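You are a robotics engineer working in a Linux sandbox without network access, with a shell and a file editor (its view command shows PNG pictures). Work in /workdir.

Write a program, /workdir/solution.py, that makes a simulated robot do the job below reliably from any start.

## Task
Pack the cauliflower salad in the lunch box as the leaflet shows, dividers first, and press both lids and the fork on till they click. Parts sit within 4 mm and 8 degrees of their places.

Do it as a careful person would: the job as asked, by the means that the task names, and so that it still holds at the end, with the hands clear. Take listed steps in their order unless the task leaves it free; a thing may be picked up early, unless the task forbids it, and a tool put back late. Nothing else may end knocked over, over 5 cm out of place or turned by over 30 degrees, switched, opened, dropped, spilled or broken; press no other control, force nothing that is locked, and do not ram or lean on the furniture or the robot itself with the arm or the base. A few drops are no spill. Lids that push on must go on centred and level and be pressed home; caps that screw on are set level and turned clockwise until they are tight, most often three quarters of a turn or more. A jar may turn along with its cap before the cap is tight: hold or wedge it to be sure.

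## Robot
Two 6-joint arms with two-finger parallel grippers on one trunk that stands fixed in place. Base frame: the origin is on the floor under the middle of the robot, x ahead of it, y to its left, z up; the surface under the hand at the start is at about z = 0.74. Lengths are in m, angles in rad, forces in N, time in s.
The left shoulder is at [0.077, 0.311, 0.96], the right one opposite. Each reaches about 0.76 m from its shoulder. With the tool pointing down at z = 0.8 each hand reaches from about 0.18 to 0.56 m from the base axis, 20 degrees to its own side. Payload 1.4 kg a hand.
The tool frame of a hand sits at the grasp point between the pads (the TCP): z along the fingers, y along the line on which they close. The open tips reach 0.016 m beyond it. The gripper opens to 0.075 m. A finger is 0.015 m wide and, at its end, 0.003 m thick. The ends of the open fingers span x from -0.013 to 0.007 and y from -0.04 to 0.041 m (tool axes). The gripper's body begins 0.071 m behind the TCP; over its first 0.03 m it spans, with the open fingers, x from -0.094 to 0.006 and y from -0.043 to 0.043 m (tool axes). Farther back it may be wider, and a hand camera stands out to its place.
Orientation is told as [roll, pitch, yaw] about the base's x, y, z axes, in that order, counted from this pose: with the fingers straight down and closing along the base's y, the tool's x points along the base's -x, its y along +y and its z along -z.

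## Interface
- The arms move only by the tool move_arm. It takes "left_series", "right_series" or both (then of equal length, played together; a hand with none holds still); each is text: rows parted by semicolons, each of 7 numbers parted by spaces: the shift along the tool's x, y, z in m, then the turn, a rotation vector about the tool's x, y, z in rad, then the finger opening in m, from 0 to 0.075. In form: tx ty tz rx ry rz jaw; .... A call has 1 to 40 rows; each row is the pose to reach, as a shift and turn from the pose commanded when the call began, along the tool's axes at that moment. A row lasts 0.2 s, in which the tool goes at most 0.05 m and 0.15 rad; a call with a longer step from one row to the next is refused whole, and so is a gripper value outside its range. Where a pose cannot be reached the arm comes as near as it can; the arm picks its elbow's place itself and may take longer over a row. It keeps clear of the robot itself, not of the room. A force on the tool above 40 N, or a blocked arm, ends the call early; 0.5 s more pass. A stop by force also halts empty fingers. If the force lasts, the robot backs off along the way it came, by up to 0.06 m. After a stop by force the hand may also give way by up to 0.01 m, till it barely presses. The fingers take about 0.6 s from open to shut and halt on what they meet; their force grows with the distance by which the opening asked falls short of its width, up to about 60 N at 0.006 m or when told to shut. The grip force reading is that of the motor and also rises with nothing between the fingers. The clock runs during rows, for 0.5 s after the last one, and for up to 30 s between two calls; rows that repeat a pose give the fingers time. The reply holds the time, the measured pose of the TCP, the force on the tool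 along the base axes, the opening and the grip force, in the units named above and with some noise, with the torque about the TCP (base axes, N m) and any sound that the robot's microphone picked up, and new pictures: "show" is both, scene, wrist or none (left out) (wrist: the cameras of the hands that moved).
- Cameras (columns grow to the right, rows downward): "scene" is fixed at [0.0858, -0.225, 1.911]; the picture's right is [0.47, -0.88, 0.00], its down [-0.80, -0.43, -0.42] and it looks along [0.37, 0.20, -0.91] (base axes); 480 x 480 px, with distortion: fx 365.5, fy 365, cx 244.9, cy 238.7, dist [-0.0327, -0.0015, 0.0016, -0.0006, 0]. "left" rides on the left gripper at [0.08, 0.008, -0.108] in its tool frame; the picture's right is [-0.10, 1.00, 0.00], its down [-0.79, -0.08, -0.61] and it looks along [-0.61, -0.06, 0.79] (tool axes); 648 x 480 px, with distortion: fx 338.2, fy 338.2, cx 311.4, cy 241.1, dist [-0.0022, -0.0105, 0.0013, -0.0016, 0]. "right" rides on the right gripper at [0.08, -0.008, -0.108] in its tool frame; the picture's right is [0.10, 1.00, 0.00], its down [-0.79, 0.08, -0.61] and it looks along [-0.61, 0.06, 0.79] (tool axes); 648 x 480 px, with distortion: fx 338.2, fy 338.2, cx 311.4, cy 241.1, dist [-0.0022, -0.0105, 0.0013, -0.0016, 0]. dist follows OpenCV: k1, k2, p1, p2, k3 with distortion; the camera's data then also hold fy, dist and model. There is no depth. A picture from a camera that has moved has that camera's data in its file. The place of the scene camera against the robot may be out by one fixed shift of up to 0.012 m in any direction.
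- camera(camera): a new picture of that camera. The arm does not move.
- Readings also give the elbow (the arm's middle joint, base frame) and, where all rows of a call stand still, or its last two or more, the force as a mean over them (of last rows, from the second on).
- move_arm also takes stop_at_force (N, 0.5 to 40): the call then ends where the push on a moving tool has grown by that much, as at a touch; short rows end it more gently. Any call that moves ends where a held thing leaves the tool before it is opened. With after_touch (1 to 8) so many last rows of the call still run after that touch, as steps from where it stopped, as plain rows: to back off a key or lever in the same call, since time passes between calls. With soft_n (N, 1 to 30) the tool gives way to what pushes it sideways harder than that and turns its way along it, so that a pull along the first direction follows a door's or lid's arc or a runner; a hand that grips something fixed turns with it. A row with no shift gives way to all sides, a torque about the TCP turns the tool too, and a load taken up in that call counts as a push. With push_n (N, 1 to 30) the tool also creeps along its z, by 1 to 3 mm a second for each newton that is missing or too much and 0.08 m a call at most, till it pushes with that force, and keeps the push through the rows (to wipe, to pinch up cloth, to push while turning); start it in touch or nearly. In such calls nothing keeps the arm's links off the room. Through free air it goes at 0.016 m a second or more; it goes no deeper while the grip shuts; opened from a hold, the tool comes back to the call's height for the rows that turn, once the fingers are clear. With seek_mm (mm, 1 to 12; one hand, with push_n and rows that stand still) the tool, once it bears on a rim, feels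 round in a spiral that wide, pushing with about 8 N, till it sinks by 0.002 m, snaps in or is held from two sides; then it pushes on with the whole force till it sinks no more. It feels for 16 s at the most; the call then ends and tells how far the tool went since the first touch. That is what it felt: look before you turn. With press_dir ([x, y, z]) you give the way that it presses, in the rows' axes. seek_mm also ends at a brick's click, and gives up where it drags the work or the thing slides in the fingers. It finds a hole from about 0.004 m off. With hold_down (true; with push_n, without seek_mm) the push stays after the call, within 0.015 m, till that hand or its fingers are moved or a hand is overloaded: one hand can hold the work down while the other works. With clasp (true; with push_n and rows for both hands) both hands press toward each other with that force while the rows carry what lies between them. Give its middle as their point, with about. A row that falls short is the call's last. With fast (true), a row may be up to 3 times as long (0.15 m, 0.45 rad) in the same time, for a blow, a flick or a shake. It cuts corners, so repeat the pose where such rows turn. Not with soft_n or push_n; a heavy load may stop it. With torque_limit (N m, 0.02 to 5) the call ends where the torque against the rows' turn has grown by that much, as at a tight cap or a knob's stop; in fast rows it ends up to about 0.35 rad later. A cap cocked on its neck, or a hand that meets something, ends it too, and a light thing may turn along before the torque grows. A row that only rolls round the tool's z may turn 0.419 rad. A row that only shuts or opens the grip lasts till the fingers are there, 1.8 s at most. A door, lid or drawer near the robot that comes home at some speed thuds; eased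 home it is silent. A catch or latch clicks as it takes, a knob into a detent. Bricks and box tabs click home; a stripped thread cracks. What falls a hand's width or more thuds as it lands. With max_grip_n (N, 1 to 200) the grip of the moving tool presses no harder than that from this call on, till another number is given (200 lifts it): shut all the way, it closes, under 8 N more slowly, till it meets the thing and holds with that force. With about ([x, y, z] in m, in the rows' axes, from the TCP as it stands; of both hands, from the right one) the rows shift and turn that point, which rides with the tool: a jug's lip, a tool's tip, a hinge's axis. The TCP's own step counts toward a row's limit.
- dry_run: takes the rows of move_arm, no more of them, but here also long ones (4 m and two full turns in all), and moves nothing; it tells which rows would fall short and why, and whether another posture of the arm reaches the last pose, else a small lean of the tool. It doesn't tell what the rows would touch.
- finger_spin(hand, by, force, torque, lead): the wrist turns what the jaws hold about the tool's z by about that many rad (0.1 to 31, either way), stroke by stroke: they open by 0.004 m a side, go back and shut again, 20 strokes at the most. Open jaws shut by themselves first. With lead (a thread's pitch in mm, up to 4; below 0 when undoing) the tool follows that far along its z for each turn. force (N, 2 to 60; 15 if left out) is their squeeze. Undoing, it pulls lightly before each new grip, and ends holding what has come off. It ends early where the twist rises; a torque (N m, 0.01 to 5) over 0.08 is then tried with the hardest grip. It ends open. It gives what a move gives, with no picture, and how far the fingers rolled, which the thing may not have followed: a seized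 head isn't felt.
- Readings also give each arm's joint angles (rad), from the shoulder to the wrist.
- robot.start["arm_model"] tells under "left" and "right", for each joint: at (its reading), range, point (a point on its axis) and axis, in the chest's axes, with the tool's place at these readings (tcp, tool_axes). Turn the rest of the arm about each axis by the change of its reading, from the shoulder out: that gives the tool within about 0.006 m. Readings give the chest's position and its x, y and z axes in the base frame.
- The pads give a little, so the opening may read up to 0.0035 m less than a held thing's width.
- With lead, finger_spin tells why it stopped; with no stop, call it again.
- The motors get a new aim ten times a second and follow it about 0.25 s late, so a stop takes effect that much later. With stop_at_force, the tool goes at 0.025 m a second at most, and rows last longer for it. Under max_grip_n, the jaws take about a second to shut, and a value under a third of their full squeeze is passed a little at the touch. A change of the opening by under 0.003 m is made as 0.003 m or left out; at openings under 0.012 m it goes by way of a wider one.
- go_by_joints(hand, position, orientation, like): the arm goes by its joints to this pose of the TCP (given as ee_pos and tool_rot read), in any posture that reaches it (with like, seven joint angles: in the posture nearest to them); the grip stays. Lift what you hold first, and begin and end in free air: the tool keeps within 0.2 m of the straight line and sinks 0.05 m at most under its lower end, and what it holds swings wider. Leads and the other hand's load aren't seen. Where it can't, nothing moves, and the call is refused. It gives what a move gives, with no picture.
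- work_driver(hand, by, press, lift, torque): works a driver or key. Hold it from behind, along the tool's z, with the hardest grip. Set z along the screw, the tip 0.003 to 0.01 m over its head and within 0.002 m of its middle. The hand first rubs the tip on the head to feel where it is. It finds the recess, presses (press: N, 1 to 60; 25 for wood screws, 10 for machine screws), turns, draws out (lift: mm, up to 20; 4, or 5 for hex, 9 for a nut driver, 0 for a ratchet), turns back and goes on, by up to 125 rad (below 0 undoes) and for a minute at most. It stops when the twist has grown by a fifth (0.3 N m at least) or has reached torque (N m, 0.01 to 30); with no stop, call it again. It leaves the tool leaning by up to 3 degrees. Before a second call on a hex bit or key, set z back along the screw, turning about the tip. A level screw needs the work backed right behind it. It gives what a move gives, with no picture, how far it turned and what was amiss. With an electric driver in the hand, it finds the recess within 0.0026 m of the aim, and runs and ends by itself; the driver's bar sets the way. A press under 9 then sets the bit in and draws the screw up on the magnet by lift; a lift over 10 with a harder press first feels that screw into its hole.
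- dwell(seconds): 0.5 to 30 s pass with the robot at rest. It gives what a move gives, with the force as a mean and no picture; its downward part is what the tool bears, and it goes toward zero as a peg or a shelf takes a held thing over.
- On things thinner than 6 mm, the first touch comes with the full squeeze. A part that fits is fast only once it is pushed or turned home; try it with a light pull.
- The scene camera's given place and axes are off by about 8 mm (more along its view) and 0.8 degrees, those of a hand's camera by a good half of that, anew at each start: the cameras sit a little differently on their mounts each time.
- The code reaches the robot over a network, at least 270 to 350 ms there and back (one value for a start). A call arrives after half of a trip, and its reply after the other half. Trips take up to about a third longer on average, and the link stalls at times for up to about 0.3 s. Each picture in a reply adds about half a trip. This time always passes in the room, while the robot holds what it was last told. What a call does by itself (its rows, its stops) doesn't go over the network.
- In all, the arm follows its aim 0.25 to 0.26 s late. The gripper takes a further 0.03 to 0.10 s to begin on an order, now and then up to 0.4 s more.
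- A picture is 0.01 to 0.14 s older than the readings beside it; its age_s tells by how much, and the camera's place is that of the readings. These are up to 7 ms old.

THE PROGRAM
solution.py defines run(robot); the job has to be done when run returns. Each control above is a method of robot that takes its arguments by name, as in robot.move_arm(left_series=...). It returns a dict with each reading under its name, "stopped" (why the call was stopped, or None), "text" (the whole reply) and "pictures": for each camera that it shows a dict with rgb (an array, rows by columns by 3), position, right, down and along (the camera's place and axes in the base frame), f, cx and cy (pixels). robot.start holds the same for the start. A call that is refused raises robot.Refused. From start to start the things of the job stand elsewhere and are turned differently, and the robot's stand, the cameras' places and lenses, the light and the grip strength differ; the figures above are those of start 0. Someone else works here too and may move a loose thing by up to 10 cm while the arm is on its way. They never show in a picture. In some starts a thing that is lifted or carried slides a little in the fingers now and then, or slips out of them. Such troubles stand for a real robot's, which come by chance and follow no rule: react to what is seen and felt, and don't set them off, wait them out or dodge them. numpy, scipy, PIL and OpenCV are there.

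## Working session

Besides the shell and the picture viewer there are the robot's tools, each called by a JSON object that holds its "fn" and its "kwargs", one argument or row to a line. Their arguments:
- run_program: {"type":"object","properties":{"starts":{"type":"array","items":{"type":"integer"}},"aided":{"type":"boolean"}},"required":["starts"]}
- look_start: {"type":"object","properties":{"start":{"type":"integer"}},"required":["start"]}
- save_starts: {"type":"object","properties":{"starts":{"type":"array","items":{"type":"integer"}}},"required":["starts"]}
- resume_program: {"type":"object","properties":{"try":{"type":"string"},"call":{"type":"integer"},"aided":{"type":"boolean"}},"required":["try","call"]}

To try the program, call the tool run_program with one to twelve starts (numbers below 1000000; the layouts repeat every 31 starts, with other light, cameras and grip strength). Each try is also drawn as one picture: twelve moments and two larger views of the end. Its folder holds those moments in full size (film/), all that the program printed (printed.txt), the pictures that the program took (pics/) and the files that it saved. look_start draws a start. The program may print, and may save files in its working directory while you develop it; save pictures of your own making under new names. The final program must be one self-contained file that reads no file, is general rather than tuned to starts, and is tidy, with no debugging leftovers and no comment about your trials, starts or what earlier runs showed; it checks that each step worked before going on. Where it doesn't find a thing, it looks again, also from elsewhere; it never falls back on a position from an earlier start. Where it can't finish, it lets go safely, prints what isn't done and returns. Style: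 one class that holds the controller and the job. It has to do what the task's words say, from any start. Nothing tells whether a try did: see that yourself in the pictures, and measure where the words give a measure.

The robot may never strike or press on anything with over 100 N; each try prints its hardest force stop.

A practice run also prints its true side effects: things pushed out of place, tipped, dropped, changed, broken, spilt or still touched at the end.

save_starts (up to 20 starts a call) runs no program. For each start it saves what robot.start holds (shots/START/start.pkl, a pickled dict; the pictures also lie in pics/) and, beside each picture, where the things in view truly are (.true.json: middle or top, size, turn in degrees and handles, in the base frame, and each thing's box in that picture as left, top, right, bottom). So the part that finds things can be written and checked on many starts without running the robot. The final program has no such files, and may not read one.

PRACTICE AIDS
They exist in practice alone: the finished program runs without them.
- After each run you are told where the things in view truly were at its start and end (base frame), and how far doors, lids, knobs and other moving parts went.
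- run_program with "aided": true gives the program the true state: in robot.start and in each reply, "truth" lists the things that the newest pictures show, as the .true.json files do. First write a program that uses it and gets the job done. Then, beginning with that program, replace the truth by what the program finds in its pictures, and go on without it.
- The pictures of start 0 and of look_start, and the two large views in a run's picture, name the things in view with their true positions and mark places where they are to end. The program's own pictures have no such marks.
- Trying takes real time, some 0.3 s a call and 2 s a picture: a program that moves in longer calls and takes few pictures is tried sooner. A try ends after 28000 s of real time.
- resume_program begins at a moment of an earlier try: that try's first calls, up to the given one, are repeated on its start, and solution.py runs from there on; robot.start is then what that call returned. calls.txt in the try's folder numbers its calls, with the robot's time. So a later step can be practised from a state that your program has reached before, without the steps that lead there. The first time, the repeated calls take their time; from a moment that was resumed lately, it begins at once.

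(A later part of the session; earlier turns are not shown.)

```bash
cd /workdir && ls dev dev/src && wc -l dev/src/*.py && cat dev/src/a_base.py
```

```text
dev:
__pycache__
a.png
b.png
ba0.02.pkl
ba1e-05.pkl
cal9.py
collect.py
data.py
devrun.py
ed.py
harness.py
job.py
kin0.py
layouts.json
leaf.py
leaf2.py
leaf3.py
leafplane.pkl
lib.py
mk.sh
plot.py
poses0.pkl
poses1.pkl
rp.py
s1.py
s10.py
s11.py
s12.py
s13.py
s14.py
s15.py
s16.py
s17.py
s18.py
s19.py
s2.py
s20.py
s21.py
s22.py
s23.py
s24.py
s25.py
s26.py
s27.py
s28.py
s29.py
s3.py
s30.py
s31.py
s32.py
s33.py
s34.py
s35.py
s36.py
s37.py
s38.py
s39.py
s4.py
s40.py
s5.py
s6.py
s7.py
s8.py
s9.py
scenes0.png
scenes1.png
sight.pkl
sol_job.py
src
t1.py
t2.py
t3.py
t4.py
t5.py
t6.py
t7.py
t8.py
t9.py
vis.py

dev/src:
a_base.py
b_pics.py
c_things.py
d_ctrl.py
e_find.py
f_plan.py
g_job.py
  279 dev/src/a_base.py
  257 dev/src/b_pics.py
  164 dev/src/c_things.py
  342 dev/src/d_ctrl.py
  154 dev/src/e_find.py
  164 dev/src/f_plan.py
   67 dev/src/g_job.py
 1427 total
"""Packs the cauliflower salad into the lunch box as the leaflet shows.

The arms are soft and their readings are off, so the program first calibrates each arm and hand
camera on the lunch box. It then finds every part in the hand cameras' pictures, plans grips that
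are clear of the surroundings, and checks each step by picture, by feel or by its click.

Lengths are in m and angles in rad. A pose is a 4 x 4 matrix; the origin of a thing is the middle
of its underside. The box's x axis points to its far wall, its y axis away from the cup rings.
"""
from types import SimpleNamespace as Record

import cv2
import numpy as np
from scipy.optimize import least_squares
from scipy.spatial.transform import Rotation

TABLE = 0.74
UP = np.array([0.0, 0.0, 1.0])
OPEN = 0.075
RELAY = 1.5         # the planner's cost of setting a thing down on its way
HOVER = 0.07        # from this far above a grip the hand takes its last look


# ---------------------------------------------------------------------------------- geometry

def frame(rot=np.eye(3), pos=(0.0, 0.0, 0.0)):
    """Poses from rotations and positions, which may both be stacked."""
    shape = np.broadcast_shapes(np.shape(rot)[:-2], np.shape(pos)[:-1])
    pose = np.zeros(shape + (4, 4))
    pose[..., :3, :3], pose[..., :3, 3], pose[..., 3, 3] = rot, pos, 1.0
    return pose


def about(axis, angle):
    """Rotations about the x (0), y (1) or z (2) axis."""
    i, j = (axis + 1) % 3, (axis + 2) % 3
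    rot = np.zeros(np.shape(angle) + (3, 3))
    rot[..., axis, axis] = 1.0
    rot[..., i, i] = rot[..., j, j] = np.cos(angle)
    rot[..., j, i], rot[..., i, j] = np.sin(angle), -np.sin(angle)
    return rot


def level(x, y, z, yaw=0.0):
    return frame(about(2, yaw), (x, y, z))


def shift(x=0.0, y=0.0, z=0.0):
    return frame(pos=(x, y, z))


def raised(pose, height):
    return shift(z=height) @ pose


def inverse(pose):
    return np.linalg.inv(pose)


def apply(pose, points):
    return points @ np.swapaxes(pose[..., :3, :3], -1, -2) + pose[..., None, :3, 3]


def moved(pose, step):
    """The pose shifted by step[:3] and turned about its own origin by the vector step[3:]."""
    return frame(Rotation.from_rotvec(step[3:]).as_matrix() @ pose[:3, :3], pose[:3, 3] + step[:3])


def offset(pose, origin):
    """The step that takes origin to pose: the inverse of moved."""
    turn = Rotation.from_matrix(pose[..., :3, :3] @ np.swapaxes(origin[..., :3, :3], -1, -2))
    return np.concatenate([pose[..., :3, 3] - origin[..., :3, 3], turn.as_rotvec()], -1)


def length(vectors):
    return np.linalg.norm(vectors, axis=-1)


def unit(vectors):
    return vectors / (length(vectors)[..., None] + 1e-12)


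def yaw_of(pose):
    return np.arctan2(pose[1, 0], pose[0, 0])


def tilt_of(pose):
    return np.arccos(np.clip(pose[2, 2], -1, 1))


def grid(*axes):
    """All combinations of the values, one to a row."""
    return np.stack(np.meshgrid(*axes, indexing="ij"), -1).reshape(-1, len(axes)).astype(float)


FINGERS_DOWN = np.diag([-1.0, 1.0, -1.0])


def attitude(heading, lean, roll=0.0):
    """Rotation of the tool; with a lean the fingers point forward along the heading."""
    return about(2, heading) @ about(1, -lean) @ about(0, roll) @ FINGERS_DOWN


def angles_of(tool):
    """Heading, lean and roll of a tool pose."""
    return Rotation.from_matrix(tool[:3, :3] @ FINGERS_DOWN).as_euler("ZYX") * (1, -1, 1)


def line(start, end, step=0.02, turn=0.08):
    """Tool poses from start (left out) to end. A change of heading alone keeps a load level."""
    a, b = angles_of(start), angles_of(end)
    way = end[:3, 3] - start[:3, 3]
    count = int(1.25 * max(length(way) / step, length(b - a) / turn)) + 1
    speed = np.minimum(np.minimum(np.arange(count), np.arange(count)[::-1]) + 0.7, 1 + count / 6)
    share = np.cumsum(speed)[:, None] / speed.sum()
    return frame(attitude(*(a + share * (b - a)).T), start[:3, 3] + share * way)


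def solid(pose, size, corner=0.0):
    """An obstacle on this pose: a block, or an upright cylinder if the corners have a radius."""
    half = np.array(size) / 2
    return Record(pose=pose @ shift(z=half[2]), half=half, corner=corner)


def carried(pose, blocks):
    """Solids that are given in the frame of a pose, in the base frame."""
    return [Record(pose=pose @ block.pose, half=block.half, corner=block.corner) for block in blocks]


def distance(points, block):
    """Signed distance of points from a solid."""
    gap = np.abs((points - block.pose[:3, 3]) @ block.pose[:3, :3]) - block.half
    x, y, z = gap[..., 0] + block.corner, gap[..., 1] + block.corner, gap[..., 2]
    side = np.hypot(np.maximum(x, 0), np.maximum(y, 0)) + np.minimum(np.maximum(x, y), 0) - block.corner
    return np.hypot(np.maximum(side, 0), np.maximum(z, 0)) + np.minimum(np.maximum(side, z), 0)


def nearest(points, blocks, most):
    """The distance of points from the nearest of the solids, as far as it is less than most."""
    least = np.full(points.shape[:-1], float(most))
    low, high = points.reshape(-1, 3).min(0, initial=9), points.reshape(-1, 3).max(0, initial=-9)
    for block in blocks:
        middle, extent = block.pose[:3, 3], np.abs(block.pose[:3, :3]) @ block.half + most
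        if (middle + extent > low).all() and (middle - extent < high).all():
            near = np.abs(points[..., 2] - middle[2]) < extent[2]
            near &= np.abs(points[..., 1] - middle[1]) < extent[1]
            near &= np.abs(points[..., 0] - middle[0]) < extent[0]
            least[near] = np.minimum(least[near], distance(points[near], block))
    return least


def blocked(eye, points, block):
    """Whether the solid lies on the line of sight to each point."""
    start = (eye - block.pose[:3, 3]) @ block.pose[:3, :3]
    way = (points - eye) @ block.pose[:3, :3] + 1e-12
    a, b = (-block.half - start) / way, (block.half - start) / way
    enter, leave = np.minimum(a, b).max(-1), np.maximum(a, b).min(-1)
    if block.corner:
        pace = length(way[:, :2])
        closest = -(way[:, :2] @ start[:2]) / pace ** 2
        miss = length(start[:2] + closest[:, None] * way[:, :2])
        chord = np.sqrt(np.maximum(block.corner ** 2 - miss ** 2, 0)) / pace
        enter, leave = np.maximum(enter, closest - chord), np.minimum(leave, closest + chord)
    return (enter < leave) & (enter > 0) & (enter < 0.99)


# ---------------------------------------------------------------------------------- the arm

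SHOULDER = {"left": np.array([0.06, 0.3, 0.96]), "right": np.array([0.06, -0.3, 0.96])}
UPPER_ARM, FOREARM, WRIST = 0.264, np.array([0.245, 0.0, 0.06]), 0.074
TCP_IN_WRIST = np.array([0.1663, 0.0, -0.044])
TOOL_IN_WRIST = np.array([[0.0, 0.0, 1.0], [0.0, 1.0, 0.0], [-1.0, 0.0, 0.0]])
LINKS = ((2, (0, 0, 0)), (1, (0.02, 0, 0)), (1, (0, 0, UPPER_ARM)), (1, FOREARM), (2, (WRIST, 0, 0)), (0, (0, 0, 0)))
JOINT_LOW = np.array([-2.58, -1.535, -1.03, -1.535, -1.535, -2.059])
JOINT_HIGH = np.array([2.58, 2.059, 1.48, 1.535, 1.535, 2.059])
MIDDLE = np.array([0.0, 0.24, 0.2, 1.13, 0.0, 0.0])
BACKLASH = np.radians([0.14, 0.07, 0.0, 0.08, 0.13, 0.08])
# How far a joint's command must lead it before it moves down (first row) or up.
FRICTION_LAG = np.array([[-9, -35, -19, -21, -18, -15], [9, 25, 13, 21, 18, 15]]) / 1000
JOINT_STIFFNESS = np.array([80.0, 80.0, 80.0, 10.0, 10.0, 10.0])


def chain(side, q):
    """Tool pose, points on the joints' axes and those axes, for (stacked) joint angles."""
    rot, pos, points, axes = np.eye(3), SHOULDER[side] + 0 * q[..., :3], [], []
    for joint, (axis, link) in enumerate(LINKS):
        pos = pos + rot @ np.array(link)
        rot = rot @ about(axis, q[..., joint])
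        points.append(pos)
        axes.append(rot[..., axis])
    return frame(rot @ TOOL_IN_WRIST, pos + rot @ TCP_IN_WRIST), np.stack(points, -2), np.stack(axes, -2)


def forward(side, q):
    return chain(side, q)[0]


def jacobian(side, q, point=None):
    """Motion of a point that rides with the tool (the TCP if none is given) per joint."""
    tool, points, axes = chain(side, q)
    return np.vstack([np.cross(axes, (tool[:3, 3] if point is None else point) - points).T, axes.T])


def backward(side, tool):
    """Joint angles for (stacked) tool poses; NaN where the arm is too short."""
    rot = tool[..., :3, :3] @ TOOL_IN_WRIST.T
    wrist = tool[..., :3, 3] - rot @ TCP_IN_WRIST - SHOULDER[side]
    swing = np.arctan2(wrist[..., 1], wrist[..., 0])
    rot = about(2, -swing) @ rot
    pitch = np.arctan2(-rot[..., 2, 0], rot[..., 0, 0])
    x = length(wrist[..., :2]) - 0.02 - WRIST * np.cos(pitch)
    z = wrist[..., 2] + WRIST * np.sin(pitch)
    fore = length(FOREARM)
    cosine = (x * x + z * z - UPPER_ARM ** 2 - fore ** 2) / (2 * UPPER_ARM * fore)
    bend = np.arccos(np.where(np.abs(cosine) < 1, cosine, np.nan))
    lift = np.arctan2(x, z) - np.arctan2(fore * np.sin(bend), UPPER_ARM + fore * np.cos(bend))
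    elbow = bend - np.arctan2(FOREARM[0], FOREARM[2])
    return np.stack([swing, lift, elbow, pitch - lift - elbow, np.arcsin(np.clip(rot[..., 1, 0], -1, 1)),
                     np.arctan2(-rot[..., 1, 2], rot[..., 1, 1])], -1)


def read_joints(side, reply):
    """Joint angles from a reply, sharpened by the more finely told pose of the tool."""
    a, sign = reply[side + "_joint angles"], 1 if side == "right" else -1
    q = np.array([sign * a[0], a[1], a[3] - np.pi / 2, a[4], sign * (np.pi / 2 - a[5]), sign * a[6]])
    roll, pitch, yaw = reply[side + "_tool_rot"]
    told = frame(attitude(yaw, -pitch, roll), reply[side + "_ee_pos"])
    weight = np.repeat([10.0, 1.7], 3)
    rows = np.vstack([jacobian(side, q) * weight[:, None], np.eye(6)])
    return q + np.linalg.lstsq(rows, np.r_[offset(told, forward(side, q)) * weight, np.zeros(6)], rcond=None)[0]


def joint_errors(errors, q):
    """True less read joint angles: zero offsets, and sag under the weight of the links."""
    fore = np.cos(q[..., 1] + q[..., 2] - 0.24)
    hand = np.cos(q[..., 1] + q[..., 2] + q[..., 3])
    load = np.zeros(np.shape(q))
    load[..., 3] = 1.35 * hand
    load[..., 2] = load[..., 3] + 5.1 * fore
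    load[..., 1] = load[..., 2] + 8.2 * np.sin(q[..., 1])
    return errors[:6] + np.r_[0, errors[17:20], 0, 0] * load


def stand_error(side, errors):
    """The shift and tilt of the arm's foot, given that the TCP is read about right in a middle posture."""
    foot = shift(*SHOULDER[side])
    drift = forward(side, MIDDLE + joint_errors(errors, MIDDLE))[:3, 3] - forward(side, MIDDLE)[:3, 3]
    return moved(foot, np.r_[errors[6:9] - drift, errors[9:11], 0]) @ inverse(foot)


def true_tool(side, errors, q):
    return stand_error(side, errors) @ forward(side, q + joint_errors(errors, q))


def true_mount(mount, errors):
    return moved(mount, errors[11:17])


# Errors of an arm: 6 joint zeros, shift (3) and tilt (2) of its foot, camera mount (6), sag (3).
USUAL_ERRORS = np.r_[np.zeros(17), 0.0008, 0.0, 0.009]
ERROR_SPREAD = np.r_[0.015, 0.015, 0.015, 0.04, 0.04, 0.06, [0.003] * 3, [0.01] * 2, [0.006] * 3, [0.008] * 3, 0.001, 0.001, 0.004]
FINGERTIP = np.array([0.0065, 0.0015, 0.015])       # the corner that the camera sees, from the pad


def hand_points(jaw):
    """Points on the edges of the fingers, and on the gripper, wrist and camera, in the tool frame."""
    z = np.r_[np.arange(16, -50, -3.5), -56]
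    back = np.interp(-z, [-16, 7, 27, 37, 49], [-5, -26, -43, -58, -90])
    thick = np.interp(-z, [-16, 10, 19, 31, 50], [3, 7.5, 11, 16, 25])
    half = 500 * jaw
    finger = np.vstack([np.c_[x, half + y, z] for x in (0 * z + 7, back) for y in (0 * z, thick)])
    around = np.linspace(0, 2 * np.pi, 10, endpoint=False)
    rest = [grid([-94, 6], np.linspace(-1, 1, 9) * max(43, half + 15), [-56, -86]),
            grid(np.linspace(-80, -8, 6), [-43, 43], [-56, -86]),
            grid([72, 89, 106], [-24, 0, 24], [-102, -138])]
    rest += [np.c_[-44 + r * np.cos(around), r * np.sin(around), 0 * around + h]
             for r, h in ((30, -125), (42, -170), (48, -240))]
    return np.vstack([finger, finger * (1, -1, 1)] + rest) / 1000
```

```bash
cd /workdir && cat dev/src/b_pics.py dev/src/c_things.py
```

```text
# ---------------------------------------------------------------------------------- pictures

def lens(view, points):
    """Pixels of points that are given in the camera's own frame."""
    x, y = np.moveaxis(points[..., :2] / np.maximum(points[..., 2:], 1e-3), -1, 0)
    k1, k2, p1, p2, k3 = view.dist
    r = np.minimum(x * x + y * y, 2.5)
    gain = 1 + r * (k1 + r * (k2 + r * k3))
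    bent = np.stack([x * gain + 2 * p1 * x * y + p2 * (r + 2 * x * x),
                     y * gain + 2 * p2 * x * y + p1 * (r + 2 * y * y)], -1)
    return bent * view.focal + view.centre


def project(view, points):
    return lens(view, (points - view.pose[:3, 3]) @ view.pose[:3, :3])


def rays(view, pixels):
    matrix = np.array([[view.focal[0], 0, view.centre[0]], [0, view.focal[1], view.centre[1]], [0, 0, 1]])
    flat = cv2.undistortPoints(np.array(pixels, float).reshape(-1, 1, 2), matrix, view.dist).reshape(-1, 2)
    return np.c_[flat, np.ones(len(flat))] @ view.pose[:3, :3].T


def on_height(view, pixels, z):
    """Where the pixels' lines of sight meet a level plane."""
    way = rays(view, pixels)
    return view.pose[:3, 3] + way * ((z - view.pose[2, 3]) / np.minimum(way[:, 2], -0.05))[:, None]


def in_view(view, point):
    """Whether the point is in the picture and not behind the gripper."""
    ahead = unit(point - view.pose[:3, 3]) @ view.pose[:3, 2] > 0.5
    return ahead and sample(view.gripper, project(view, point[None]), outside=1.0).item() < 0.5


def sample(image, pixels, outside=None):
    pixels = np.clip(pixels, -1e4, 1e4).astype(np.float32).reshape((len(pixels), -1, 2))
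    border = dict(borderMode=cv2.BORDER_REPLICATE) if outside is None else dict(borderValue=outside)
    return cv2.remap(image, pixels[..., 0], pixels[..., 1], cv2.INTER_LINEAR, **border)


def ramp(values, low, high):
    return np.clip((values - low) / (high - low), 0, 1).astype(np.float32)


def disc(radius):
    return cv2.getStructuringElement(cv2.MORPH_ELLIPSE, (2 * radius + 1, 2 * radius + 1))


def blobs(mask, least):
    """The pixels (column, row) of each connected patch of at least that area, the largest first."""
    count, labels, stats, _ = cv2.connectedComponentsWithStats(mask.astype(np.uint8))
    order = sorted(range(1, count), key=lambda i: -stats[i, cv2.CC_STAT_AREA])
    return [np.argwhere(labels == i)[:, ::-1] for i in order if stats[i, cv2.CC_STAT_AREA] >= least]


def band(values, a, b, c, d):
    return ramp(values, a, b) * ramp(values, d, c)


def colour(view, name):
    """How well each pixel matches a named colour, from 0 to 1."""
    if name not in view.colours:
        r, g, b = np.moveaxis(cv2.GaussianBlur(view.image, (0, 0), 0.7) + 6, -1, 0)
        view.colours[name] = COLOURS[name](np.log(r / g), np.log(b / g), g).astype(np.float16)
    return view.colours[name].astype(np.float32)


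# By the logarithms of red and of blue over green, and by brightness; the gripper's grey is 45.
COLOURS = {
    "teal": lambda r, b, g: ramp(r - np.minimum(b + 0.1, 0), -0.13, -0.32),
    "not teal": lambda r, b, g: 1 - COLOURS["teal"](r, b, g),
    "white": lambda r, b, g: band(r, -0.45, -0.25, 0.08, 0.16) * ramp(b, -0.24, -0.14) * ramp(g, 55, 80),
    "cream": lambda r, b, g: band(r + 0.7 * b, -0.4, -0.22, -0.01, 0.03) * band(b, -0.26, -0.19, -0.05, -0.015)
                             * ramp(g, 50, 75),
    "pale green": lambda r, b, g: band(r, -0.33, -0.24, -0.03, 0.03) * band(b, -0.62, -0.52, -0.17, -0.09)
                                  * ramp(g, 65, 95),
    "stalk": lambda r, b, g: ramp(r + b, -0.11, -0.16) * band(b, -0.5, -0.4, -0.15, -0.11) * band(r, -0.3, -0.2, 0.12, 0.17),
    "dark green": lambda r, b, g: band(r - 0.3 * b, -0.42, -0.3, 0.3, 0.4) * ramp(r + b, -0.1, -0.22) * ramp(g, 85, 60),
    "cucumber": lambda r, b, g: np.maximum(COLOURS["pale green"](r, b, g), COLOURS["dark green"](r, b, g)),
    "pot": lambda r, b, g: np.maximum(COLOURS["pale green"](r, b, g), COLOURS["white"](r, b, g)),
    "green": lambda r, b, g: ramp(r, 0.0, -0.2) * ramp(b, -0.45, -0.62) * ramp(g, 25, 40),
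    "yellow": lambda r, b, g: band(r, -0.2, -0.05, 0.4, 0.48) * ramp(b, -0.45, -0.7),
    "orange": lambda r, b, g: ramp(r, 0.27, 0.4) * ramp(b + 3 * r, -0.1, 0.2),
}


def gripper_mask(image):
    """The dark grey gripper, which enters the picture from below."""
    soft = cv2.GaussianBlur(image, (0, 0), 1.2)
    dark = ((soft.max(2) < 95) & (np.ptp(soft, axis=2) < 14)).astype(np.uint8)
    labels = cv2.connectedComponents(cv2.morphologyEx(dark, cv2.MORPH_OPEN, disc(1)))[1]
    lowest = np.unique(labels[-5:, 200:450])
    return cv2.dilate(np.isin(labels, lowest[lowest > 0]).astype(np.uint8), disc(2)).astype(np.float32)


def fingertip_pixels(views):
    """The two fingertips: what stays dark while the background changes from picture to picture."""
    light = np.percentile([view.image.max(2) for view in views], 80, axis=0).astype(np.float32)
    soft = cv2.GaussianBlur(light, (0, 0), 1)
    dark = soft < (np.median(soft[440:, 250:400]) * 0.6 + np.median(soft[100:170, 200:450]) * 0.4)
    pixels = blobs(cv2.morphologyEx(dark.astype(np.uint8), cv2.MORPH_OPEN, disc(2)), 1)[0]
    tips = []
    for half in (pixels[pixels[:, 0] < 310], pixels[pixels[:, 0] >= 310]):
        u, v = np.rint(half[half[:, 1] <= half[:, 1].min() + 1].mean(0)).astype(int)
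        patch = cv2.resize(light[v - 9:v + 12, u - 12:u + 13], None, fx=8, fy=8, interpolation=cv2.INTER_CUBIC)
        rows, columns = np.nonzero(patch < (np.median(patch[:32]) + patch[120:].min()) / 2)
        top = np.sort(rows)[20]
        tips.append((np.array([columns[rows < top + 16].mean(), top]) + 0.5) / 8 - 0.5 + (u - 12, v - 9))
    return np.array(tips)


def find_edges(view, name, pixels, normals, width):
    """The best edge along each outward normal: how far off it is, its merit, and whether the place
    is in view. An edge counts most where the named colour ends at it."""
    steps = np.arange(-width - 4, width + 4.01, 0.5)
    strip = pixels[:, None] + steps[:, None] * normals[:, None]
    hidden = cv2.dilate(sample(view.gripper, strip, outside=1.0), np.ones((1, 11), np.uint8)) > 0
    kernel = np.float32([[1, 1, 1, 1, 1, 0, -1, -1, -1, -1, -1]]) / 5
    across = sample(view.image, strip)
    change = cv2.filter2D(np.log(across + 25), -1, kernel)
    contrast = np.hypot(change.mean(2), 2.5 * np.ptp(change, axis=2))
    fall = cv2.filter2D(sample(colour(view, name), strip), -1, kernel)
    merit = ramp(contrast, 0.05, 0.2) * (0.4 + 0.6 * np.minimum(1.25 * fall, 1))
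    merit[hidden] = merit[:, :8] = merit[:, -8:] = 0
    rank = merit * (1 - 0.3 * np.abs(steps) / steps[-1]) * (1 + 0.3 * np.sqrt(contrast))
    best, each = np.clip(rank.argmax(1), 8, len(steps) - 9), np.arange(len(pixels))
    across = across[each[:, None], best[:, None] + np.arange(-5, 6)]
    outer = across[:, -2:].mean(1, keepdims=True)
    jump = across[:, :2].mean(1, keepdims=True) - outer
    cover = np.clip(((across - outer) * jump).sum(-1) / ((jump ** 2).sum(-1) + 1e-6), 0, 1)
    return steps[best] + (cover.sum(1) - 5.5) / 2, merit[each, best], ~hidden[:, len(steps) // 2]


def outline(view, corners, spacing):
    """Evenly spaced points on the outline of a convex body, with the outward normals in the picture."""
    eye = view.pose[:3, 3]
    shadow = (corners[:, :2] - eye[:2]) / np.maximum(eye[2] - corners[:, 2:], 0.005)
    hull = corners[cv2.convexHull(np.float32(shadow), returnPoints=False).ravel()]
    sides = np.roll(hull, -1, 0) - hull
    run = np.r_[0, np.cumsum(length(sides))]
    along = np.arange(spacing / 2, run[-1], spacing)
    index = np.searchsorted(run, along) - 1
    points = hull[index] + unit(sides[index]) * (along - run[index])[:, None]
    tangent = unit(project(view, points + 1e-4 * unit(sides[index])) - project(view, points))
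    return points, np.c_[-tangent[:, 1], tangent[:, 0]]


def part(corners, name, spacing=0.002, above=-1.0, weight=1.0, behind=(), rough=0.0):
    """A convex piece of a thing, its colour and how rough its outline is. That counts from a height
    on, and where it is not behind the solids that stand for other pieces."""
    return Record(corners=corners, colour=name, spacing=spacing, above=above, weight=weight, behind=behind, rough=rough)


def edge_marks(view, pose, piece, width, screens):
    """Points of a part's outline with the edges that the picture shows near them."""
    points, normals = outline(view, apply(pose, piece.corners), piece.spacing)
    own, pixels, eye = apply(inverse(pose), points), project(view, points), view.pose[:3, 3]
    scale = max(width / 6, 0.5, piece.rough * view.focal[0] / length(pose[:3, 3] - eye))
    gaps, merit, shown = find_edges(view, piece.colour, pixels, normals, max(width, int(3 * scale)))
    wanted = own[:, 2] > piece.above
    free = wanted & ((points - eye) @ view.pose[:3, 2] > 0.03)
    for block in list(screens) + carried(pose, piece.behind):
        free &= ~blocked(eye, points, block)
    good = free & (merit > 0.25)
    return Record(view=view, own=own[good], normals=normals[good], edges=(pixels + gaps[:, None] * normals)[good],
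                  merit=merit[good], weight=piece.weight, scale=np.full(good.sum(), scale),
                  wanted=wanted.sum(), visible=(free & (shown | good)).sum())


def fit(views, guess, parts, spread, widths, screens=(), axes=np.eye(3)):
    """Moves a pose till the outlines of its parts lie on the edges in the pictures.

    spread is the uncertainty of the guess along and about the axes, widths are the search widths in
    pixels, and screens are solids that may hide the thing. Also tells how much of the outline was
    in view (seen), and the share of that which was matched.
    """
    root = np.kron(np.eye(2), axes) / spread
    pose, prior = guess, root @ root.T
    for width in widths:
        marks = [edge_marks(view, pose, piece, width, screens) for view in views for piece in parts]
        visible = sum(mark.visible for mark in marks)
        seen = visible / max(sum(mark.wanted for mark in marks), 1)
        if sum(len(mark.own) for mark in marks) < 6:
            return Record(pose=guess, information=prior, share=0.0, seen=seen)
        merit = np.concatenate([mark.merit for mark in marks])
        trust = np.concatenate([mark.merit * mark.weight for mark in marks]) ** 2
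        scale, firm = np.concatenate([mark.scale for mark in marks]), prior * (10 if width > 10 else 1)
        for _ in range(4):
            misses, rows = [], []
            for mark in marks:
                points = apply(pose, mark.own)
                along = (project(mark.view, points + np.eye(4, 3)[:, None] * 1e-5) - mark.edges) * mark.normals
                slope = (along[:3] - along[3]).sum(-1).T / 1e-5
                misses.append(along[3].sum(-1))
                rows.append(np.c_[slope, np.cross(points - pose[:3, 3], slope)])
            misses, rows = np.concatenate(misses), np.vstack(rows)
            weights = trust / (scale ** 2 + misses ** 2)
            information = rows.T @ (rows * weights[:, None]) + firm
            pose = moved(pose, -np.linalg.solve(information, rows.T @ (weights * misses) + firm @ offset(pose, guess)))
    return Record(pose=pose, information=information, share=merit[np.abs(misses) < 2.5 * scale].sum() / visible, seen=seen)


def spot(points, name, poor=0.1, good=0.5, behind=()):
    """Points within a thing, the colour that they show, and what share of it is poor or good."""
    return Record(points=points, colour=name, poor=poor, good=good, behind=behind)


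def filling(views, pose, area, screens):
    """How well the pictures show the colour of a spot, from 0 to 1."""
    points = apply(pose, area.points)
    count = len(points) / 8
    total = count * area.good / 2
    for view in views:
        pixels = project(view, points)
        free = sample(view.gripper, pixels, outside=1.0).ravel() < 0.5
        for block in list(screens) + carried(pose, area.behind):
            free &= ~blocked(view.pose[:3, 3], points, block)
        total, count = total + sample(colour(view, area.colour), pixels).ravel()[free].sum(), count + free.sum()
    return float(ramp(total / count, area.poor, area.good))


def evidence(views, name, xs, ys, height):
    """A map of a level plane: how well the views agree that each cell has this colour."""
    cells, total, weights = grid(xs, ys, [TABLE + height]), 0, 0
    for view in views:
        way = cells - view.pose[:3, 3]
        pixels = project(view, cells).reshape(len(xs), len(ys), 2)
        weight = ((unit(way) @ view.pose[:3, 2] > 0.5) / np.maximum(length(way), 0.25) ** 3).reshape(pixels.shape[:2])
        weight *= 1 - sample(view.gripper, pixels, outside=1.0)
        total, weights = total + weight * sample(colour(view, name), pixels), weights + weight
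    return np.float32(total / (weights + 2))


def patches(views, face, low, high, count):
    """The poses, within these bounds, at which a coloured face stands out most from its surround."""
    cell = 0.002
    rim = int(max(face.size) / 2 / cell) + 12
    steps = np.arange(-rim, rim + 1) * cell
    xs, ys = (np.arange(a + steps[0], b + steps[-1], cell) for a, b in zip(low, high))
    seen = evidence(views, face.colour, xs, ys, face.height)
    xs, ys, scores = xs[rim:-rim], ys[rim:-rim], []
    yaws = np.arange(0, np.pi, 0.05) if face.size[0] != face.size[1] else [0.0]
    for yaw in yaws:
        shape = solid(level(0, 0, -0.5, yaw), (*face.size, 1), face.corner)
        gap = distance(grid(steps, steps, [0]), shape).reshape(len(steps), -1)
        inside, around = gap < 0, (gap > 0.012) & (gap < 0.022)
        kernel = np.float32(inside / inside.sum() - 0.8 * around / around.sum())
        scores.append(cv2.filter2D(seen, -1, kernel)[rim:-rim, rim:-rim])
    score, turn, poses = np.max(scores, 0), np.argmax(scores, 0), []
    while len(poses) < count and score.max() > 0.2:
        i, j = np.unravel_index(score.argmax(), score.shape)
        poses.append(level(xs[i], ys[j], TABLE, yaws[turn[i, j]]))
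        shape = solid(raised(poses[-1], -0.5), (*face.size, 1), face.corner)
        score[distance(grid(xs, ys, [TABLE]), shape).reshape(score.shape) < 0.016] = 0
    return poses


# ---------------------------------------------------------------------------------- the things

def ring(radius, z, x=0.0, y=0.0):
    around = np.linspace(0, 2 * np.pi, 40, endpoint=False)
    return np.c_[x + radius * np.cos(around), y + radius * np.sin(around), z + 0 * around]


def rounded(size, corner, z, inset=0.0):
    """A level rectangle with rounded corners."""
    arcs = ring(corner - inset, z)
    arcs[:, :2] += np.sign(arcs[:, :2] + 1e-9) * (np.array(size[:2]) / 2 - corner)
    return arcs


def lathe(*profile):
    """Corners of a round body from pairs of radius and height in mm."""
    return np.vstack([ring(radius / 1000, z / 1000) for radius, z in profile])


def prism(*layers):
    """Corners of a body that is mirrored in y, from lists of x, half width and z in mm."""
    return np.vstack([grid(xs, [-half, half], zs) for xs, half, zs in layers]) / 1000


def cylinder(diameter, height, foot=0.0):
    return solid(shift(z=foot), (diameter, diameter, height), diameter / 2)


def face(name, height, x, y=None):
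    """The patch of colour by which a thing is first found: a disc, or a strip if it has two sizes."""
    return Record(colour=name, height=height, size=(x, y or x), corner=0.0 if y else x / 2)


BOX_SIZE = (0.162, 0.236, 0.05)
BOX_WALL = 0.003
BOX_FLOOR = 0.004
BOX_SHELL = part(np.vstack([rounded(BOX_SIZE, 0.0074, z, inset) for z, inset in
                            ((0.001, 0.0025), (0.003, 0.001), (0.048, 0), (0.0493, 0.0005), (0.05, 0.0018))]),
                 "teal", 0.005, above=0.006)
BOX_RINGS = [part(np.vstack([ring(0.0244, z, x, -0.0811) for z in (0.005, 0.0117)]), "not teal", 0.005, above=0.011)
             for x in (0.0386, -0.0391)]
BOX_WALLS = [solid(shift(x=s * (BOX_SIZE[0] - BOX_WALL) / 2), (BOX_WALL, *BOX_SIZE[1:])) for s in (1, -1)] + \
            [solid(shift(y=s * (BOX_SIZE[1] - BOX_WALL) / 2), (BOX_SIZE[0], BOX_WALL, BOX_SIZE[2])) for s in (1, -1)]
BOX_RIBS = [solid(shift(x, y), (0.006, 0.009, 0.044)) for x in (0.075, -0.075) for y in (0.0115, -0.046)]

# The workstation, from the middle of its cutting board.
BOARD = solid(np.eye(4), (0.232, 0.232, 0.008))
BOARD_TOP = part(prism(([-116, 116], 116, [7.5])), "white", 0.005)
BOARD_FACE = face("white", 0.008, 0.21, 0.21)
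TABLE_LOW, TABLE_HIGH = np.array([-0.256, -0.9]), np.array([0.142, 0.224])
LEAFLET = solid(frame(about(1, 0.17), (0.054, -0.338, 0)) @ shift(x=0.05), (0.1, 0.428, 0.305))
WALL = solid(shift(TABLE_HIGH[0] + 0.05, 0, -0.1), (0.1, 3.0, 1.5))
ROBOT_BODY = [solid(shift(0.045, 0, 0.77), (0.26, 0.86, 0.092)), solid(shift(0.01, 0, 0.86), (0.2, 0.76, 1.0))]

PAD = np.array([-0.0015, 0.0, 0.008])       # where the fingers bear on a thing, in the tool frame
LEANS = np.arange(-0.39, 0.92, 0.13)
ROUND = np.arange(24) * np.pi / 12


def holds(height, headings=(0.0,), rolls=(0.0,), offsets=(0.0,)):
    """Ways to grip a thing, as poses of the tool in the thing's frame, and their cost."""
    along, heading, lean, roll = grid(offsets, headings, LEANS, rolls).T
    rot = attitude(heading, lean, roll)
    return Record(poses=frame(rot, np.c_[along, 0 * along, height + 0 * along] - rot @ PAD),
                  cost=np.abs(roll) + 20 * np.abs(along - offsets[0]))


def slack(radius, tilts, drops):
    """Poses from which a flat-bottomed thing comes down on its place when it is let go, and their cost."""
    tilt, drop = grid(tilts, drops).T
    edge = frame(pos=np.c_[0 * tilt, -radius * np.sign(tilt), 0 * tilt])
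    return Record(poses=frame(pos=np.outer(drop, UP)) @ edge @ frame(about(0, tilt)) @ inverse(edge),
                  cost=4 * np.abs(tilt) + 90 * drop)


NO_SLACK = slack(0, [0], [0])


def kind(name, parts, bodies, places, **more):
    """What the program knows of one kind of thing.

    places: x, y, z and yaw in the box's frame. face: its first sign in the pictures. inside: points
    and the colour that they show. width, squeeze, holds: how it is gripped. turns: the yaws at which
    it looks the same. tipped: tilt and height of its middle when it has fallen over. entry: how far
    above its place it has to be lined up. press: the opening and the point at which it is pressed.
    """
    outer = np.vstack([piece.corners for piece in parts])
    edges = outer[::3] if len(outer) > 60 else np.vstack([np.linspace(a, b, 6) for a in outer[::2] for b in outer[1::3]])
    usual = dict(turns=ROUND, slack=NO_SLACK, tipped=None, entry=0.012, press=None)
    return Record(name=name, parts=parts, bodies=bodies, places=[level(*place) for place in places], edges=edges,
                  height=outer[:, 2].max(), **{**usual, **more})


FORK_HANDLE, FORK_HEAD = solid(shift(x=-0.019), (0.103, 0.014, 0.012)), solid(shift(x=0.052), (0.037, 0.022, 0.003))
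RACK = solid(shift(z=-0.005), (0.09, 0.05, 0.018))

DIVIDER = kind(
    "divider",
    [part(prism(([-77.5, 77.5], 1.5, [4, 43.5]), ([-73.5, 73.5], 1.5, [0])), "white", 0.004, above=0.016, weight=0.4)],
    [solid(np.eye(4), (0.155, 0.003, 0.044))], [(0, y, BOX_FLOOR) for y in (0.0115, -0.046)],
    face=face("white", 0.042, 0.14, 0.004), inside=[spot(prism((range(-70, 71, 10), 0, [25, 35])), "white")],
    width=0.003, squeeze=25, holds=holds(0.032, offsets=(0, -0.02, -0.04)), turns=(0, np.pi), entry=0.05)
FLORET = kind(
    "floret",
    [part(lathe((14.5, 11), (17.8, 15), (20, 20), (18.7, 25), (11, 30.5), (3, 33.3)), "cream", weight=0.15, rough=0.001)],
    [cylinder(0.04, 0.028)], [(x, y, BOX_FLOOR) for x in (0.051, -0.051, 0) for y in (0.08925, 0.03925)],
    face=face("cream", 0.024, 0.028),
    inside=[spot(lathe((6, 24), (12, 22)), "cream"),
            spot(lathe((7, 2), (8, 6)), "stalk", -0.4, 0.6, behind=[cylinder(0.038, 0.011, foot=0.015)])],
    width=0.04, squeeze=5, holds=holds(0.022, rolls=(0, -0.1, 0.1, -0.2, 0.2, -0.45, 0.45)),
    slack=slack(0.01, [0], [0, 0.005]), tipped=(1.13, 0.0195))
CUCUMBER = kind(
    "cucumber chunk",
    [part(lathe((20.3, 24)), "pale green", weight=0.25), part(lathe((20.3, 0.5), (20.3, 24)), "cucumber", 0.004, weight=0.15)],
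    [cylinder(0.041, 0.024)], [(x, -0.0172, BOX_FLOOR) for x in (0.051, -0.051, 0)],
    face=face("cucumber", 0.024, 0.028),
    inside=[spot(lathe((14, 24)), "pale green", 0.05, 0.3), spot(lathe((20, 10)), "dark green", 0.02, 0.09)],
    width=0.041, squeeze=6, holds=holds(0.022),
    slack=slack(0.02, [0, -0.1, 0.1, -0.19, 0.19], [0, 0.006, 0.012, 0.018]), tipped=(np.pi / 2, 0.0205))
CORN_CUP = kind(
    "corn cup",
    [part(lathe((19.4, 0.5), (26.6, 37), (26.1, 38)), "yellow", weight=0.25)],
    [cylinder(0.053, 0.038)], [(-0.0391, -0.0811, BOX_FLOOR)],
    face=face("yellow", 0.034, 0.04), inside=[spot(lathe((8, 34), (18, 34)), "yellow")],
    width=0.053, squeeze=6, holds=holds(0.037))
POT = kind(
    "dressing pot",
    [part(lathe((20, 0.5), (22.4, 20), (22.4, 36.5)), "pot", above=0.012, weight=0.25)],
    [cylinder(0.045, 0.037)], [(0.0386, -0.0811, BOX_FLOOR)],
    face=face("pale green", 0.035, 0.028), inside=[spot(lathe((12, 35)), "pale green", 0.05, 0.3), spot(lathe((22, 25)), "pot")],
    width=0.045, squeeze=6, holds=holds(0.033))
POT_LID = kind(
    "dressing pot lid",
    [part(lathe((25.8, 0.3), (25.8, 11), (24.8, 12)), "green", weight=0.3)],
    [cylinder(0.052, 0.012)], [(0.0386, -0.0811, 0.032)],
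    face=face("green", 0.012, 0.04), inside=[spot(lathe((8, 12), (20, 12)), "green")],
    width=0.052, squeeze=8, holds=holds(0.0135), entry=0.014, press=(0.0, (0, 0, 0.012)))
BOX_LID = kind(
    "lunch box lid",
    [part(prism(([-85, 85], 122, [0.3, 11.5])), "teal", 0.005, weight=0.5),
     part(prism(([-12.5, 12.5], 30, [13, 26.5]), ([-11, 11], 30, [29])), "teal", weight=0.3)],
    [solid(np.eye(4), (0.17, 0.244, 0.012)), solid(shift(z=0.012), (0.025, 0.06, 0.017))], [(0, 0, 0.041)],
    face=face("teal", 0.022, 0.018, 0.05), inside=[spot(grid([-0.008, 0, 0.008], [-0.02, 0, 0.02], [0.025]), "teal")],
    width=0.06, squeeze=30, holds=holds(0.026), turns=(0, np.pi), entry=0.014, press=(OPEN, (0, 0, 0.012)))
FORK = kind(
    "fork",
    [part(prism(([-70.5, 33], 7, [0, 10]), ([-68.5, 31], 5, [12])), "orange", weight=0.3, behind=[FORK_HEAD]),
     part(prism(([33], 7, [0, 2.5]), ([42], 11.5, [0, 2.5]), ([70.5], 10, [0, 2.5])), "orange", weight=0.3, behind=[FORK_HANDLE])],
    [FORK_HANDLE, FORK_HEAD], [(0, -0.006, 0.056, -np.pi / 2)],
    face=face("orange", 0.006, 0.13, 0.01), inside=[spot(prism((range(-65, 30, 6), 2, [8])), "orange")],
    width=0.014, squeeze=20, holds=holds(0.0135, headings=(0, np.pi), offsets=(-0.055,)), turns=(0,),
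    entry=0.02, press=(0.0, (-0.006, 0, 0.012)))

STEPS = (DIVIDER, FLORET, CUCUMBER, CORN_CUP, POT, POT_LID, BOX_LID, FORK)


def solids_of(thing):
    return carried(thing.pose, thing.kind.bodies)


def middle_of(thing):
    return apply(thing.pose, UP[None] * thing.kind.height / 2)[0]
```

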